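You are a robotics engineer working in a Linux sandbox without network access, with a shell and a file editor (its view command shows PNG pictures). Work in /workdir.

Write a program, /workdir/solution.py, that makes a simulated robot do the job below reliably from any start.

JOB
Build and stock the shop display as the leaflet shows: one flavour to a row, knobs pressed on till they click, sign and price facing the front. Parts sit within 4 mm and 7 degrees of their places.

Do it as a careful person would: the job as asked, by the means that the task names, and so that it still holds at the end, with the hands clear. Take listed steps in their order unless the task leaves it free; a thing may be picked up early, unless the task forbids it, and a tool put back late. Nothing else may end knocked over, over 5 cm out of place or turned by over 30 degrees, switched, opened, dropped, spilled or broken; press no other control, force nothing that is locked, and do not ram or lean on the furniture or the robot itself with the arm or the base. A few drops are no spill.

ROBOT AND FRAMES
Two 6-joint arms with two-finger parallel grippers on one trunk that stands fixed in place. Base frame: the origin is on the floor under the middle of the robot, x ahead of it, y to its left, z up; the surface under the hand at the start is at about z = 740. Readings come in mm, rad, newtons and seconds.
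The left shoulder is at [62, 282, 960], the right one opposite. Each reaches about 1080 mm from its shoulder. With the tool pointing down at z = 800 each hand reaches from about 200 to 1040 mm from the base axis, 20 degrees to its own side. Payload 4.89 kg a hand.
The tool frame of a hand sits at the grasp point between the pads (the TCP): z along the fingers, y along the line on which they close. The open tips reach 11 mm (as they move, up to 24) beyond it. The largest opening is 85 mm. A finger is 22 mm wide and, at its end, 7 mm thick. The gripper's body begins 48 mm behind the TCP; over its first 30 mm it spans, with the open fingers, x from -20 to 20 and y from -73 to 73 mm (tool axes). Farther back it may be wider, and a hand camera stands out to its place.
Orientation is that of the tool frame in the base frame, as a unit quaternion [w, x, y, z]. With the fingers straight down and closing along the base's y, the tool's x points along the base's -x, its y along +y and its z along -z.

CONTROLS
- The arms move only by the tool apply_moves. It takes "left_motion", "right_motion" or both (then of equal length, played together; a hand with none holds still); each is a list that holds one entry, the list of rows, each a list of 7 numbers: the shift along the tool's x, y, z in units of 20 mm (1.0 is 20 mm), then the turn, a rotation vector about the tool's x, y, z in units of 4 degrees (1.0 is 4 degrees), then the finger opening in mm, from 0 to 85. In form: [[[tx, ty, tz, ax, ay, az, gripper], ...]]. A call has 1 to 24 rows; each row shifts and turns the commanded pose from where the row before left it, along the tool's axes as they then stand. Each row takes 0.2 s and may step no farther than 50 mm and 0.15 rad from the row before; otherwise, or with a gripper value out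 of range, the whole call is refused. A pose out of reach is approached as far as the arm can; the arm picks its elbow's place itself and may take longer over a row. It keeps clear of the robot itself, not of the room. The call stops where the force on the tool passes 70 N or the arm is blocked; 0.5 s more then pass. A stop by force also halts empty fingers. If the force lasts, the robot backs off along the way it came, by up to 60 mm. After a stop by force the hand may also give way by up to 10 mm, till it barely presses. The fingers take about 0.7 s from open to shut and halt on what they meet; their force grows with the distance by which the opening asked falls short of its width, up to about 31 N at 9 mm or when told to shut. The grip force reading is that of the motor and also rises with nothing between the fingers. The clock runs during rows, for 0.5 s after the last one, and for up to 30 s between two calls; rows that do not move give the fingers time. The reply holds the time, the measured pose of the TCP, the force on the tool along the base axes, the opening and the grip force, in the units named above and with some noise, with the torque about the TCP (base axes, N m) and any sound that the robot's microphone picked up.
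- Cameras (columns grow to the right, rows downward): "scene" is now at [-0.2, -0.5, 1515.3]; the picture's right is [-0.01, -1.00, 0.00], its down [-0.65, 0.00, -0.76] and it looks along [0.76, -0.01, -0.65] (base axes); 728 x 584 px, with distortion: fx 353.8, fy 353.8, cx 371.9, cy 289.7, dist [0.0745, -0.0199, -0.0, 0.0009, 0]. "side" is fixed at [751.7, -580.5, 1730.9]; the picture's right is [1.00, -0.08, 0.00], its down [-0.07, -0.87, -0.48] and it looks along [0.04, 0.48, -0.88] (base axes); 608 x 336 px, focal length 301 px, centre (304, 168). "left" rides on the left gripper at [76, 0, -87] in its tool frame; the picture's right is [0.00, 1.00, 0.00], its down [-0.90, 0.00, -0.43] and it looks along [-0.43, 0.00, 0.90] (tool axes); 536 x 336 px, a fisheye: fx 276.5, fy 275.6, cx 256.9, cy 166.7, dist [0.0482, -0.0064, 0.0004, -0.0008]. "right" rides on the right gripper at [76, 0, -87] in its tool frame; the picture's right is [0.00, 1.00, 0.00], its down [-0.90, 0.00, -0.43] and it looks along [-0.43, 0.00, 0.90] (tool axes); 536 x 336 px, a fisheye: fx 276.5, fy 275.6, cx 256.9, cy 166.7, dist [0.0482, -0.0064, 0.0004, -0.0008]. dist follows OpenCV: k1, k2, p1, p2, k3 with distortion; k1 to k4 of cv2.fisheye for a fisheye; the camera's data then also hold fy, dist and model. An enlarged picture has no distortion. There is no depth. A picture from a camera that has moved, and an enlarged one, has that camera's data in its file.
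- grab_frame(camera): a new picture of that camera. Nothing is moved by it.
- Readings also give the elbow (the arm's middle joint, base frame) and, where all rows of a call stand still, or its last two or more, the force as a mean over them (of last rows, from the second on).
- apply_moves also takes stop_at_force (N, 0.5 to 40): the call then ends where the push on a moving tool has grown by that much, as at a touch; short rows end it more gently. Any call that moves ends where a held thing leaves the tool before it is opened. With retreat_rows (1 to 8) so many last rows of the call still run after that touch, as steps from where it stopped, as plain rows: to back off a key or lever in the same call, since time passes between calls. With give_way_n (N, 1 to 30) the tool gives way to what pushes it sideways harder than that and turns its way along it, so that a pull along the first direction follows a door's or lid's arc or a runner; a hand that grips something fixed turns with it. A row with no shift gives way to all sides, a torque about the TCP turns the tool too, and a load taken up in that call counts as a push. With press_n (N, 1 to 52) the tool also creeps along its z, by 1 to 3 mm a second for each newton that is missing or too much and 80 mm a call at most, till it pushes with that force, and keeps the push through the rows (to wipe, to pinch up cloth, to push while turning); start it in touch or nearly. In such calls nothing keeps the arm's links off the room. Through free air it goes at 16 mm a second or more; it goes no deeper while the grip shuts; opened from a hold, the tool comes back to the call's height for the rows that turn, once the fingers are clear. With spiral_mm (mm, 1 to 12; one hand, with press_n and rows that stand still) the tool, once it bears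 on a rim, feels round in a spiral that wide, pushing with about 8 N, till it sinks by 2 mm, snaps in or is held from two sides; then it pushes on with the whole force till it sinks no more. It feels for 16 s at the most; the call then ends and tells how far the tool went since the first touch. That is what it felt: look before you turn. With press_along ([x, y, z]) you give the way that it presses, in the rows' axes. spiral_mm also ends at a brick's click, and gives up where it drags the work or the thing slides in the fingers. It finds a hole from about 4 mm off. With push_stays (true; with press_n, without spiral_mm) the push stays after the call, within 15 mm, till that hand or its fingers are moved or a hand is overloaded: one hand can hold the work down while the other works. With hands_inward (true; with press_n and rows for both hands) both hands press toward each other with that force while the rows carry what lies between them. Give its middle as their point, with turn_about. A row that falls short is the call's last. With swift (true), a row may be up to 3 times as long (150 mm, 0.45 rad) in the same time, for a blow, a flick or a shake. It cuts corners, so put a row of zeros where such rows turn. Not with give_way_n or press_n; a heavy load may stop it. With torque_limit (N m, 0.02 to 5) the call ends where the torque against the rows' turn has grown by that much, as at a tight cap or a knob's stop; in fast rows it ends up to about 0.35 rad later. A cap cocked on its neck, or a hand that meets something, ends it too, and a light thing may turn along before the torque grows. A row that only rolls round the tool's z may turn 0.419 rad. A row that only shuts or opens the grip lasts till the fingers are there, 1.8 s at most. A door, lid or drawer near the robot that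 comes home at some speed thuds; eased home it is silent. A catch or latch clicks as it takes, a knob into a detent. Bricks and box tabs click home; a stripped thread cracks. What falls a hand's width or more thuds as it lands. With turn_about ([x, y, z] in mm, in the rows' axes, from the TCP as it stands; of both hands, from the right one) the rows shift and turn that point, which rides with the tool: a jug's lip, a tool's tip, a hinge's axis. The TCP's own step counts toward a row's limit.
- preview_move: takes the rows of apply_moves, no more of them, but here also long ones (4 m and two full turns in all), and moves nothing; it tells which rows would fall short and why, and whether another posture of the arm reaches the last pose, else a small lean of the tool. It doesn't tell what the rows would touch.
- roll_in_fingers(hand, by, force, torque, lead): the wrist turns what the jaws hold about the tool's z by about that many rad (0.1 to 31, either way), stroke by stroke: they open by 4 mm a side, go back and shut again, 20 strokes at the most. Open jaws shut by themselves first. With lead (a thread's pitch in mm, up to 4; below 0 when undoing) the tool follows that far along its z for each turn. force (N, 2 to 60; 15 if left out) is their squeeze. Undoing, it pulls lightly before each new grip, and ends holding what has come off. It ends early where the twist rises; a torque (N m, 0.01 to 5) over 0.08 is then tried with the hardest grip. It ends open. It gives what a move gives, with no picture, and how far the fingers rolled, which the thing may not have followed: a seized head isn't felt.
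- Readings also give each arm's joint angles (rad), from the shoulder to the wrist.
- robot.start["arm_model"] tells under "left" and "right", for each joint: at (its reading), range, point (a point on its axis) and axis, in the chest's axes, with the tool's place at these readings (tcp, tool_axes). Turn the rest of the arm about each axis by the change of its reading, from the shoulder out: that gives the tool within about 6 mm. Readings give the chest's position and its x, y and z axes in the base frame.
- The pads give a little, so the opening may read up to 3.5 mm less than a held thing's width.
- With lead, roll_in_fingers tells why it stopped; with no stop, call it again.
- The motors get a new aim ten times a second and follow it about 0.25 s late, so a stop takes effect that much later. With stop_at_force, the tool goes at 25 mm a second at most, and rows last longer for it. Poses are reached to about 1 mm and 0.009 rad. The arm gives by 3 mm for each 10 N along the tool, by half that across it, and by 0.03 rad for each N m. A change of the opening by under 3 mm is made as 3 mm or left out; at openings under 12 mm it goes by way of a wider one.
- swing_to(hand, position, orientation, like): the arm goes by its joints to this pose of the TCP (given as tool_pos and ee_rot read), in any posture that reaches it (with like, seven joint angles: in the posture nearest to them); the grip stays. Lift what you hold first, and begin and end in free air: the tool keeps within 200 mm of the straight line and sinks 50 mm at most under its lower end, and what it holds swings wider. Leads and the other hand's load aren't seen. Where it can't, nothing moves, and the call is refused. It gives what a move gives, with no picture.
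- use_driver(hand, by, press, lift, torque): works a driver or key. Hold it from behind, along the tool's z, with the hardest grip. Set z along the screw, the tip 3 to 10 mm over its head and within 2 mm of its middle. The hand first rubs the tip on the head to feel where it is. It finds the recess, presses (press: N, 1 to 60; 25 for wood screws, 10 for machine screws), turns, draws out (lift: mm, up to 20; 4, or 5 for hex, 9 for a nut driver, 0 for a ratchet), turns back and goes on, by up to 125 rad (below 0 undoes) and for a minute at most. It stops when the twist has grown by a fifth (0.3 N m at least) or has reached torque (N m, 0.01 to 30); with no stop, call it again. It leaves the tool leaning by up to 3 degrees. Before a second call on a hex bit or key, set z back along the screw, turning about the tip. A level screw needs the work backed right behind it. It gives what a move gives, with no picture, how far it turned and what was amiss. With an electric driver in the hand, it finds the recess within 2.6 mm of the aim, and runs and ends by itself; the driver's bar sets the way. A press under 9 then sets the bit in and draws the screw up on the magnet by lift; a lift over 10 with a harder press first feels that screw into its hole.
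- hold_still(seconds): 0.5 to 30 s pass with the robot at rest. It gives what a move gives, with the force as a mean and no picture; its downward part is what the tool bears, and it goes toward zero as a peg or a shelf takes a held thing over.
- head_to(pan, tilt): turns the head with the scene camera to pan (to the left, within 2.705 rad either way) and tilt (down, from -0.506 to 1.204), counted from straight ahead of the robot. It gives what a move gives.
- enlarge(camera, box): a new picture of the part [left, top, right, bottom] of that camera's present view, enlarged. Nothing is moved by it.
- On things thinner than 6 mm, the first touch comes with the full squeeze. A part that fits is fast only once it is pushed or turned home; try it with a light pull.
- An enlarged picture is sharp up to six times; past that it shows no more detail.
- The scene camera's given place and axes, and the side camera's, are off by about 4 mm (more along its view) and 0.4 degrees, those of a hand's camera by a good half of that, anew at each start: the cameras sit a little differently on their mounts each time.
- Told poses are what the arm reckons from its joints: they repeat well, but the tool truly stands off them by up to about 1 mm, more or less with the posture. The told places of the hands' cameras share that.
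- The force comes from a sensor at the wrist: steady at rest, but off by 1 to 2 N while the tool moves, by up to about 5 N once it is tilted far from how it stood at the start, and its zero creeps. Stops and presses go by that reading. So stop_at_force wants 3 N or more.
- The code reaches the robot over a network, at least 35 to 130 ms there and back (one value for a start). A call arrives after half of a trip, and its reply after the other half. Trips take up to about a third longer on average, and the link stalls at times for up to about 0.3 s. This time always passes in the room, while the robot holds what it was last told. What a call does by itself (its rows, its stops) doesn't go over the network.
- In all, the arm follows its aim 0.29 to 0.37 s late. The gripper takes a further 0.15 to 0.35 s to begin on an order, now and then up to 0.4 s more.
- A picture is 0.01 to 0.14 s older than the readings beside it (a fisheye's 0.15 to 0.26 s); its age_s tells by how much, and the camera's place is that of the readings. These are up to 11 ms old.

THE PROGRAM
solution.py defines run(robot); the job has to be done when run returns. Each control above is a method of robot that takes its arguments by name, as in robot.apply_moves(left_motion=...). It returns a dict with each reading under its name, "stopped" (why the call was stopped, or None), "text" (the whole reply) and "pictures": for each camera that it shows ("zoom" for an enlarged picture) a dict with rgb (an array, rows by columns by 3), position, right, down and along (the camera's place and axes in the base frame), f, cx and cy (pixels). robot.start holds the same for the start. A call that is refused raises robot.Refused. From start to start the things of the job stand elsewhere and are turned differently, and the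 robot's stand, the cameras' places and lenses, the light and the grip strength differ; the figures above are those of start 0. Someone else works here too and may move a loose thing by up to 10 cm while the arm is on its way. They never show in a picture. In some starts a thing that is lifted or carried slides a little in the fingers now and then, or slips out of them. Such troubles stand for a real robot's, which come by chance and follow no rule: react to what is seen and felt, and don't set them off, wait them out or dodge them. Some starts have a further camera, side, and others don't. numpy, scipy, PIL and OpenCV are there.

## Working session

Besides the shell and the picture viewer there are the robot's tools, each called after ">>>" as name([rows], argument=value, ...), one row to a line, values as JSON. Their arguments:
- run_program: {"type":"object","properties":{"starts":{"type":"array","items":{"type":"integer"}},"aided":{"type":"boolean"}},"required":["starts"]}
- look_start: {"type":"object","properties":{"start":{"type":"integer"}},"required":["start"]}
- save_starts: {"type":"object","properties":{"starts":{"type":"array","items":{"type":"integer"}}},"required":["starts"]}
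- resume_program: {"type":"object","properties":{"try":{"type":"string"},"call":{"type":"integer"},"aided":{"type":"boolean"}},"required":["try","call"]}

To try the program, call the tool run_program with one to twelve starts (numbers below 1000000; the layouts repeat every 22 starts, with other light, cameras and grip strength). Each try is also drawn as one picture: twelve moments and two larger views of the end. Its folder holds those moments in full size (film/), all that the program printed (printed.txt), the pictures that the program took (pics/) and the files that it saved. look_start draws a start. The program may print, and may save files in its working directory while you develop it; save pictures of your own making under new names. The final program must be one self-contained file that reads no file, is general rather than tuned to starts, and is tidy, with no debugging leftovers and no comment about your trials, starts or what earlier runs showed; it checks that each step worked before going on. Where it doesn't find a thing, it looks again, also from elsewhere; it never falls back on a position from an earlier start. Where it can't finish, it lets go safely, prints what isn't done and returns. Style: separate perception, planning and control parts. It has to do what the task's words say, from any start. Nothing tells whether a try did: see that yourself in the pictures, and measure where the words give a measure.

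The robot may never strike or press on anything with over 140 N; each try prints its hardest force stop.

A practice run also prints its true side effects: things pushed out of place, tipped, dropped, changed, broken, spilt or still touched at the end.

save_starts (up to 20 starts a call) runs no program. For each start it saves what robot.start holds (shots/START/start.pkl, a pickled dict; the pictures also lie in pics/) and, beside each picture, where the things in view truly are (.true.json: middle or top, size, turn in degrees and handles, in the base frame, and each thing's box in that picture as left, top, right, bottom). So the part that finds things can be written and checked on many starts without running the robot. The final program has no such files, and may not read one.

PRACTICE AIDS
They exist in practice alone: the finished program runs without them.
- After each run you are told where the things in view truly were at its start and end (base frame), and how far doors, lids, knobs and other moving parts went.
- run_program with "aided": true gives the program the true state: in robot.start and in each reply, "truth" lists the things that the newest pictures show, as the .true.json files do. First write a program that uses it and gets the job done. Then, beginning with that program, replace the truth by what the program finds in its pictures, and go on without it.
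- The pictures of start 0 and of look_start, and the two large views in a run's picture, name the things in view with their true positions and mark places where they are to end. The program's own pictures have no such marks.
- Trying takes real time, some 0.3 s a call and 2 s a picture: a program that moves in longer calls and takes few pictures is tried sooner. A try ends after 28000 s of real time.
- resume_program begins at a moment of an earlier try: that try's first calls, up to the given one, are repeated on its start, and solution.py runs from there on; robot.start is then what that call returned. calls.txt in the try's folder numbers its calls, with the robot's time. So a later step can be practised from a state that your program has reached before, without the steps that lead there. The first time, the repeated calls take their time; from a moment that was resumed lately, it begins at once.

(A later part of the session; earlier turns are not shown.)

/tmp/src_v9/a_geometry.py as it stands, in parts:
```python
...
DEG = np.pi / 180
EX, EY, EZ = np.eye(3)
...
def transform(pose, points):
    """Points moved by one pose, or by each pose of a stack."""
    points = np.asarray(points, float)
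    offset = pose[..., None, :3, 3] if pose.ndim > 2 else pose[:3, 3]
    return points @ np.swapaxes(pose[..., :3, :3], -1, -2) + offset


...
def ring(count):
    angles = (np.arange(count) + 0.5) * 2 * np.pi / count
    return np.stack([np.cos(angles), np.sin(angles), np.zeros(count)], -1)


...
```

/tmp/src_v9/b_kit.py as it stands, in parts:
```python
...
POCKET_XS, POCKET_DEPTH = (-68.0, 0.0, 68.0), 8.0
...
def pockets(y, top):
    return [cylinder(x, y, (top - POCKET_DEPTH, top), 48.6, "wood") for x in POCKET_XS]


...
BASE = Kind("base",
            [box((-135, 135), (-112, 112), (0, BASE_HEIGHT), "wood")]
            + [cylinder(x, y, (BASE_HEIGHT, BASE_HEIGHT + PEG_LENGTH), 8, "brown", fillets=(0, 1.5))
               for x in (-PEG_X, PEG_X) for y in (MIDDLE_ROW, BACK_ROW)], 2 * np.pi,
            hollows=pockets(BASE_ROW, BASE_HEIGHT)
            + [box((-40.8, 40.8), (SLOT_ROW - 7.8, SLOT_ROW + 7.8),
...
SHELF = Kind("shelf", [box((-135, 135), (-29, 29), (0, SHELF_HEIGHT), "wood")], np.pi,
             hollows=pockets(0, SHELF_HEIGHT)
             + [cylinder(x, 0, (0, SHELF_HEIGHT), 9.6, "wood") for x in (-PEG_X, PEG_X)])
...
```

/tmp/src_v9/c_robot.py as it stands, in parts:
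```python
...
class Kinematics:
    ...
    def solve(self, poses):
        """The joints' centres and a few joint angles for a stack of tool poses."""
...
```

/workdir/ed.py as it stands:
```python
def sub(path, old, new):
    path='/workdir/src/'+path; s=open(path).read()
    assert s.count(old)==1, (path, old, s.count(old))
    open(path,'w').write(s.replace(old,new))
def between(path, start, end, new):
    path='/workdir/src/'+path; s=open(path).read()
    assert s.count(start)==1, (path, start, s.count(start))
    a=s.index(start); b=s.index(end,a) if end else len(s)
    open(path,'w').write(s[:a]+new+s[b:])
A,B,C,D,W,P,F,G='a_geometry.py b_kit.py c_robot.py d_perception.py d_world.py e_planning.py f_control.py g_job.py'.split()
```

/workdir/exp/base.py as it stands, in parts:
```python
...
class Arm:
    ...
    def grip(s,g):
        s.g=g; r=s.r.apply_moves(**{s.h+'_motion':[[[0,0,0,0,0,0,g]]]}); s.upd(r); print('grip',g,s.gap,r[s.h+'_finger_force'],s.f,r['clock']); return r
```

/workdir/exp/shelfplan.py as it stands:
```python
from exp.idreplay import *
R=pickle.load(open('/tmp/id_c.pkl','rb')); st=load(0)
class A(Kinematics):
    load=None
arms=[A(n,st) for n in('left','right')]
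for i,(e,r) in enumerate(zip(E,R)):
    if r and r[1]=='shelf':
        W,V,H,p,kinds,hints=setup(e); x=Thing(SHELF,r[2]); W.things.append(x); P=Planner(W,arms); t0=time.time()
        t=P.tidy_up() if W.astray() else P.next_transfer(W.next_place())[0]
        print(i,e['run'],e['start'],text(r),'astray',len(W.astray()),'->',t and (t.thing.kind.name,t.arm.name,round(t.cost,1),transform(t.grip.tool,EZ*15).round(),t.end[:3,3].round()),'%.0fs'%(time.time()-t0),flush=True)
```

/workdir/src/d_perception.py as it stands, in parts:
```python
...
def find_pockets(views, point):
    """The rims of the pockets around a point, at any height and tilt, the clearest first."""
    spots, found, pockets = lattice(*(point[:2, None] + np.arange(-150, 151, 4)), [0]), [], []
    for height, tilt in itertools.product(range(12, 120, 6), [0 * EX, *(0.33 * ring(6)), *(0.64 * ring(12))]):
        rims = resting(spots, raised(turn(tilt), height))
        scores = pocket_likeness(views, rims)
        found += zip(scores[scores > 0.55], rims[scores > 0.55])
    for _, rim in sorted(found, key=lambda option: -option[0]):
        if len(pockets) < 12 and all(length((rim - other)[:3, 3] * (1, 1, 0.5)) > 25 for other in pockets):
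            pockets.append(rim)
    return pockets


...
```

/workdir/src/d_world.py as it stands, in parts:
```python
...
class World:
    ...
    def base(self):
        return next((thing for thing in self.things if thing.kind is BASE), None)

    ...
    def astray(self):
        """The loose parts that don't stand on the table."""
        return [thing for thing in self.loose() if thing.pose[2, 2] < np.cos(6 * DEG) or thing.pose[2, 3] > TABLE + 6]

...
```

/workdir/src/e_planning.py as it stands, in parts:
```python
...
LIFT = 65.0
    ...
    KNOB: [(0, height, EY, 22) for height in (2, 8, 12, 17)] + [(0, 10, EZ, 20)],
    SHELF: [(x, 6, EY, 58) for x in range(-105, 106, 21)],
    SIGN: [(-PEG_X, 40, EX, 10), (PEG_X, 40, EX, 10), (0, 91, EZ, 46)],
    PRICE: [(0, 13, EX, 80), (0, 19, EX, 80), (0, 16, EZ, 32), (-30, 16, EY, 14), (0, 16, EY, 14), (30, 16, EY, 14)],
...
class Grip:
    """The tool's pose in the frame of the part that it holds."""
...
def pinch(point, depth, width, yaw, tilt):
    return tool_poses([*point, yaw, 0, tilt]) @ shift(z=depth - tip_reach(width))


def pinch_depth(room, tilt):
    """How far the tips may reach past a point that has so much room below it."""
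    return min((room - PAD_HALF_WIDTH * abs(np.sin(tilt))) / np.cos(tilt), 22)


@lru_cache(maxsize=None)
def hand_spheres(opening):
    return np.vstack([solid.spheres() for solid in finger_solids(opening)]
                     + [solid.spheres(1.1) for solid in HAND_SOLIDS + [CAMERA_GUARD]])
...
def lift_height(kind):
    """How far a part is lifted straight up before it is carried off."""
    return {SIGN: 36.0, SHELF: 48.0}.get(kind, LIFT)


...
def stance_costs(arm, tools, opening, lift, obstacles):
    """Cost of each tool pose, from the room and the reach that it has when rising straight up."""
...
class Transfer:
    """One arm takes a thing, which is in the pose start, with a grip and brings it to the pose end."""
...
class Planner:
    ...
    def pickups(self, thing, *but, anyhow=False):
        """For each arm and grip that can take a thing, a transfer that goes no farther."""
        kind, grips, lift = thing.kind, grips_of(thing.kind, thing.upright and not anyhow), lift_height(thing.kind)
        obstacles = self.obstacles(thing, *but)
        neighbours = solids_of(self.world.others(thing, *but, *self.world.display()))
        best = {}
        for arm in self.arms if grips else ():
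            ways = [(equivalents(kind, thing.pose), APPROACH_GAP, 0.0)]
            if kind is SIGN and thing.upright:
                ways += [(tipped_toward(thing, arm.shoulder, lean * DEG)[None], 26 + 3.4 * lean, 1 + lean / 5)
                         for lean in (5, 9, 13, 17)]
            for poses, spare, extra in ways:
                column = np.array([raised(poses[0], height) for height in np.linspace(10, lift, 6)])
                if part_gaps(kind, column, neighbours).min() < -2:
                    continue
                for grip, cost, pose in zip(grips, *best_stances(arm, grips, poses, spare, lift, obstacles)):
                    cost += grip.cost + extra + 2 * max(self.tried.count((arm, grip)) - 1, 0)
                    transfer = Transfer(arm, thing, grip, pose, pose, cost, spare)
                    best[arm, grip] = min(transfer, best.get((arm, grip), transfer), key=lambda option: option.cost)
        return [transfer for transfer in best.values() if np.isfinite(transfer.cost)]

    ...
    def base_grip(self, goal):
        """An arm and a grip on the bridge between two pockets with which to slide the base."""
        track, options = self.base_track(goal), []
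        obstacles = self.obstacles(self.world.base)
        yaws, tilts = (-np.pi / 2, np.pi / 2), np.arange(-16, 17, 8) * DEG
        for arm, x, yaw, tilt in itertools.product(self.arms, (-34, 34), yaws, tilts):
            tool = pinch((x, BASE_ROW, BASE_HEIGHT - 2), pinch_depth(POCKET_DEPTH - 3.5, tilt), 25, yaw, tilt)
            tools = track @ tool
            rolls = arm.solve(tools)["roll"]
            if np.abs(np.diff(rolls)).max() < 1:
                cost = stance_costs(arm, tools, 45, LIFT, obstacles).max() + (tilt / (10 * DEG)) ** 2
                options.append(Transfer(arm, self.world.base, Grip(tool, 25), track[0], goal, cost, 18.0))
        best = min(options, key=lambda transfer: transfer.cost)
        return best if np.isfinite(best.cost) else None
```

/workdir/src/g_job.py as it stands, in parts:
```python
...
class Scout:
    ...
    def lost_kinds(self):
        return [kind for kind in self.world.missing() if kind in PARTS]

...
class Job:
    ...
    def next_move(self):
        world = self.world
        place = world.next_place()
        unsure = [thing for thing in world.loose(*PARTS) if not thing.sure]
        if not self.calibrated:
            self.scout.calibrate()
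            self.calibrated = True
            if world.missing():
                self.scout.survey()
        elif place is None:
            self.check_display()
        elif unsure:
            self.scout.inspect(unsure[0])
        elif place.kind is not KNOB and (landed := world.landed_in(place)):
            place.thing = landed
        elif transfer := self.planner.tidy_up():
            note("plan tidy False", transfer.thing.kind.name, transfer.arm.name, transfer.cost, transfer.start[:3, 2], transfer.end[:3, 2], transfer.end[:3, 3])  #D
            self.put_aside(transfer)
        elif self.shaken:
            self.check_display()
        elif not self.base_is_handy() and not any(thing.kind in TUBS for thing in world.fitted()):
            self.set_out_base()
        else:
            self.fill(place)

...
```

View /workdir/pics/m.png

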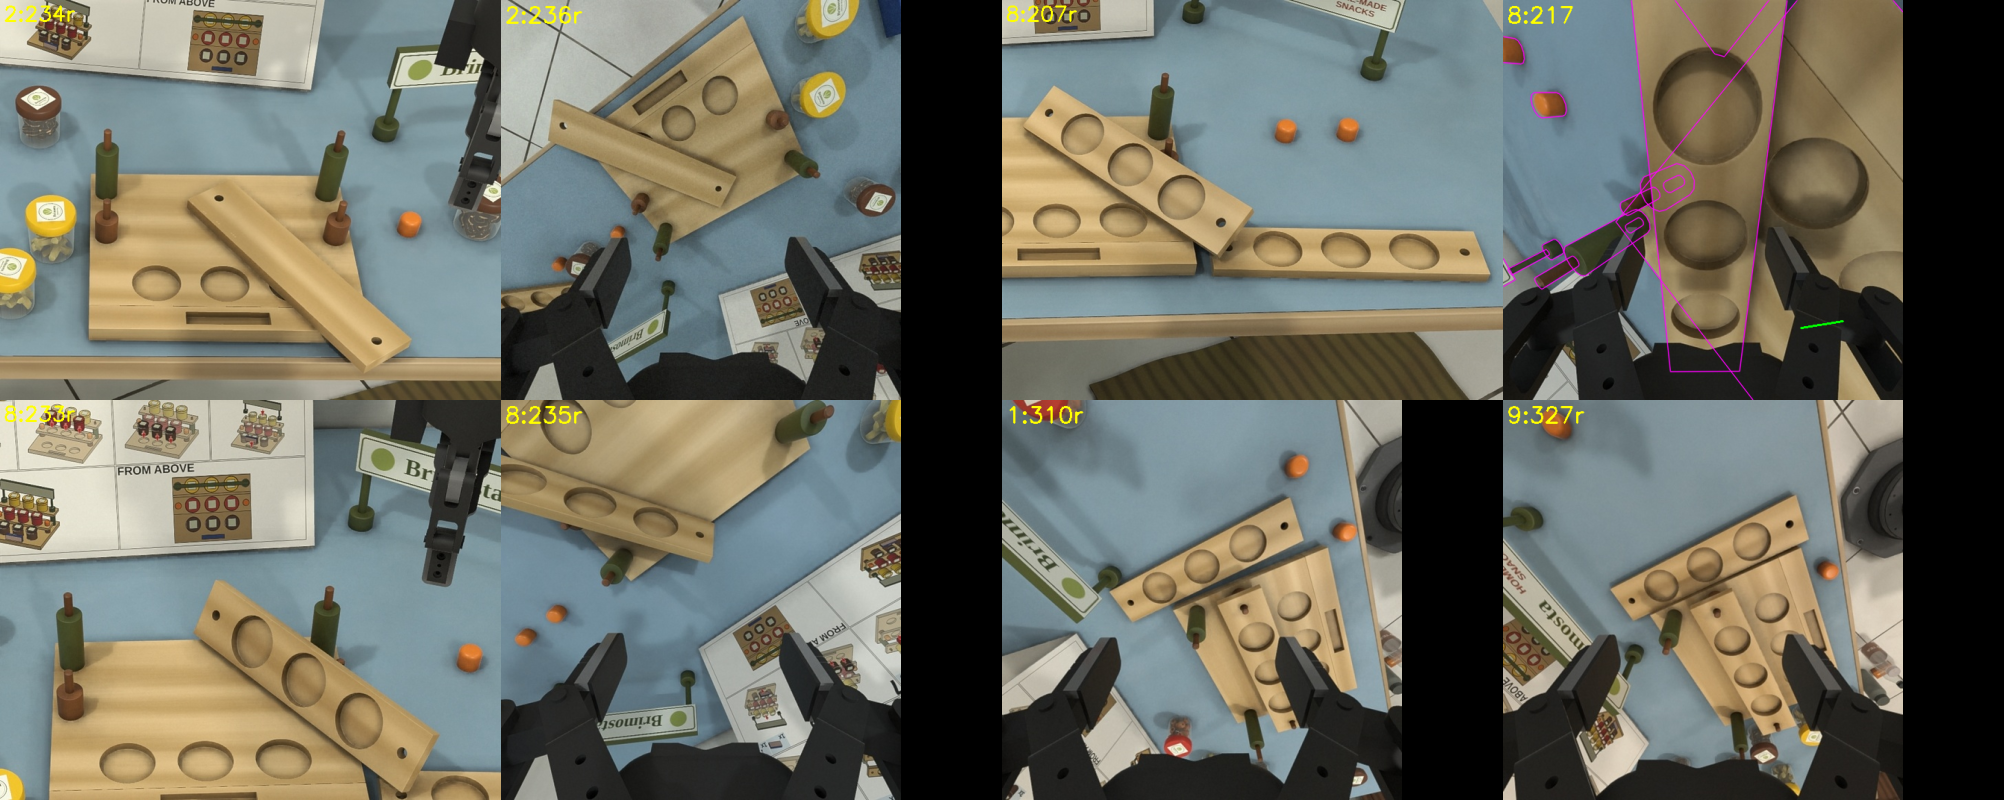

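```bash
cd /workdir && python3 - <<'E'
from ed import *
sub(P,"    SHELF: [(x, 6, EY, 58) for x in range(-105, 106, 21)],\n","")
sub(P,'''@lru_cache(maxsize=None)
def grips_of(kind, upright=True):
''','''def bridge_grips(board):
    """Grips on the bridges between a board's pockets."""
    middle, width = transform(board.hollows[1].pose, EZ * (POCKET_DEPTH / 2 - 2)), 25
    return [Grip(pinch(middle + EX * x, pinch_depth(POCKET_DEPTH - 3.5, tilt), width, yaw, tilt), width,
                 (tilt / (10 * DEG)) ** 2)
            for x in (-34, 34) for yaw in (-np.pi / 2, np.pi / 2) for tilt in np.arange(-16, 17, 8) * DEG]


@lru_cache(maxsize=None)
def grips_of(kind, upright=True):
    if kind is BASE or (kind is SHELF and not upright):
        return bridge_grips(kind)
''')
between(P,'''        yaws, tilts = (-np.pi / 2, np.pi / 2), np.arange(-16, 17, 8) * DEG
        for arm, x, yaw''','''        best = min(options, key=lambda transfer: transfer.cost)
        return best if''','''        for arm, grip in itertools.product(self.arms, grips_of(BASE)):
            tools = track @ grip.tool
            if np.abs(np.diff(arm.solve(tools)["roll"])).max() < 1:
                cost = stance_costs(arm, tools, 45, LIFT, obstacles).max() + grip.cost
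                options.append(Transfer(arm, self.world.base, grip, track[0], goal, cost, 18.0))
''')
sub(P,'''        """An arm and a grip on the bridge between two pockets with which to slide the base."""''','''        """A transfer that slides the base to a goal, or None."""''')
sub(P,'''        kind, grips, lift = thing.kind, grips_of(thing.kind, thing.upright and not anyhow), lift_height(thing.kind)
''','''        anyhow |= thing.kind is SHELF and thing in self.world.astray()  # by its sides it would roll out
        kind, grips, lift = thing.kind, grips_of(thing.kind, thing.upright and not anyhow), lift_height(thing.kind)
''')
sub(G,"elif self.shaken:","elif self.shaken and not self.scout.lost_kinds():")
sub(D,'''    for height, tilt in itertools.product(range(12, 120, 6), [0 * EX, *(0.33 * ring(6)), *(0.64 * ring(12))]):
''','''    tilts = np.vstack([np.zeros(3), 0.32 * ring(6), 0.62 * ring(12), 0.9 * ring(16)])
    for height, tilt in itertools.product(range(12, 115, 6), tilts):
''')
E
python3 -m exp.idcollect; sed -i "s/id_c.pkl/id_d.pkl/" exp/shelfplan.py; time K=shelf R='30:4|32:' OMP_NUM_THREADS=1 OPENBLAS_NUM_THREADS=1 python3 -m exp.idreplay d && python3 -m exp.shelfplan | cut -c1-210
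```

```text
335 Counter({'None': 152, 'price block': 50, 'short post': 45, 'shelf': 24, 'knob': 19, 'tall post': 16, 'header sign': 11, 'yellow tub': 11, 'red tub': 4, 'brown tub': 3})
54 cpu mean 13.8 max 16.0 found 19
211 30 4 shelf up 0.48 [ 793. -156.  788.] yaw -155 merit 1.68 astray 1 -> ('shelf', 'right', np.float64(2.9), array([34., -1., 16.]), array([ 894., -414.,  740.])) 1s
292 32 1 shelf up 1.00 [ 762. -432.  746.] yaw 110 merit 1.89 astray 0 -> ('shelf', 'right', np.float64(1.5), array([0., 0., 6.]), array([ 782., -112.,  786.])) 0s
293 32 1 shelf up 1.00 [ 811. -288.  746.] yaw -178 merit 1.88 astray 0 -> ('shelf', 'right', np.float64(1.5), array([0., 0., 6.]), array([ 782., -112.,  786.])) 0s
307 32 4 shelf up 1.00 [786. -87. 766.] yaw -114 merit 1.48 astray 1 -> ('shelf', 'right', np.float64(2.1), array([-34.,   0.,  15.]), array([ 880., -400.,  740.])) 1s
308 32 5 shelf up 1.00 [ 733. -152.  766.] yaw 57 merit 1.60 astray 1 -> ('shelf', 'right', np.float64(1.8), array([-34.,   0.,  15.]), array([ 783., -487.,  740.])) 1s
312 32 6 shelf up 1.00 [ 765. -253.  757.] yaw -40 merit 1.83 astray 1 -> ('shelf', 'right', np.float64(1.6), array([34.,  0., 15.]), array([ 863., -307.,  740.])) 1s
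313 32 8 shelf up 0.86 [ 769. -141.  780.] yaw -137 merit 1.58 astray 1 -> ('shelf', 'right', np.float64(1.4), array([-34.,  -0.,  15.]), array([ 771., -384.,  740.])) 1s
314 32 8 shelf up 0.52 [ 784. -158.  789.] yaw -142 merit 1.33 astray 1 -> ('shelf', 'right', np.float64(2.3), array([-34.,   1.,  16.]), array([ 771., -384.,  740.])) 1s
315 32 8 shelf up 0.54 [ 784. -158.  790.] yaw 38 merit 1.27 astray 1 -> ('shelf', 'right', np.float64(2.3), array([-34.,   1.,  16.]), array([ 771., -384.,  740.])) 1s
316 32 8 shelf up 0.47 [ 786. -160.  788.] yaw -142 merit 1.68 astray 1 -> ('shelf', 'right', np.float64(2.4), array([-34.,   1.,  16.]), array([ 771., -384.,  740.])) 1s
319 32 8 shelf up 0.53 [ 784. -158.  789.] yaw 37 merit 1.36 astray 1 -> ('shelf', 'right', np.float64(2.3), array([-34.,   1.,  16.]), array([ 771., -384.,  740.])) 1s
320 32 8 shelf up 0.52 [ 784. -158.  789.] yaw 38 merit 1.27 astray 1 -> ('shelf', 'right', np.float64(2.3), array([34., -1., 16.]), array([ 771., -384.,  740.])) 1s
324 32 8 shelf up 0.54 [ 784. -158.  789.] yaw -142 merit 1.16 astray 1 -> ('shelf', 'right', np.float64(2.3), array([-34.,  -1.,  16.]), array([ 771., -384.,  740.])) 1s
325 32 8 shelf up 0.53 [ 784. -158.  789.] yaw -142 merit 1.30 astray 1 -> ('shelf', 'right', np.float64(2.3), array([-34.,  -1.,  16.]), array([ 771., -384.,  740.])) 1s
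326 32 8 shelf up 0.53 [ 784. -158.  790.] yaw 38 merit 1.25 astray 1 -> ('shelf', 'right', np.float64(2.3), array([-34.,  -1.,  16.]), array([ 771., -384.,  740.])) 1s
328 32 8 shelf up 1.00 [ 670. -347.  746.] yaw 87 merit 1.82 astray 0 -> None 0s
329 32 8 shelf up 0.46 [ 786. -160.  788.] yaw 38 merit 1.57 astray 1 -> ('shelf', 'right', np.float64(2.4), array([-34.,  -1.,  16.]), array([ 771., -384.,  740.])) 1s
330 32 8 shelf up 0.53 [ 784. -158.  789.] yaw -143 merit 1.28 astray 1 -> ('shelf', 'right', np.float64(2.3), array([-34.,  -1.,  16.]), array([ 771., -384.,  740.])) 1s
334 32 9 shelf up 1.00 [ 779. -250.  746.] yaw 5 merit 1.87 astray 0 -> ('shelf', 'right', np.float64(1.6), array([0., 0., 6.]), array([773., -85., 786.])) 0s
real	6m18.915s
user	12m23.916s
sys	0m0.848s
```

```bash
cd /workdir && ls && wc -l src/*.py && cat exp/faulty3.py && cat mkexp.py build.py
```

```text
build.py
dev.py
ed.py
ev.py
exp
idevents.pkl
keep_v1.py
lg.py
lib0.py
mkexp.py
mont.py
pics
runs
shots
solution.py
src
start0
sv.py
tr.py
worlds
   236 src/a_geometry.py
   226 src/b_kit.py
   118 src/c_robot.py
   549 src/d_perception.py
   465 src/d_world.py
   518 src/e_planning.py
   123 src/f_control.py
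   552 src/g_job.py
    65 src/z_debug.py
  2852 total
def run(robot):
    job = Job(Faulty(robot, {"shelf": 0.55}))
    start_notes(job)
    step = job.next_move
    def next_move():
        if len(job.world.fitted()) >= 7 and not job.shaken and not job.world.astray() and all(p.thing for p in job.world.places[:7]): job.checked = True
        else: step()
    job.next_move = next_move
    job.work()
    print("fitted", len(job.world.fitted()), "missing", [k.name for k in job.world.missing()], "last:", job.last_setback)
run = _guarded(run)
# mkexp.py FILE : solution.py = src + FILE (which defines run)
import sys,subprocess
subprocess.run(['python3','build.py'],stdout=subprocess.DEVNULL)
open('solution.py','a').write('\n\n'+open(sys.argv[1]).read())
import glob,sys
final=len(sys.argv)>1 and sys.argv[1]=='final'
s=''.join(open(f).read() for f in sorted(glob.glob('/workdir/src/*.py')) if not(final and 'z_debug' in f))
if final: s=''.join(l for l in s.splitlines(True) if not l.rstrip().endswith('#D'))
compile(s,'solution.py','exec'); open('/workdir/solution.py','w').write(s); print(s.count('\n'),'lines')
```

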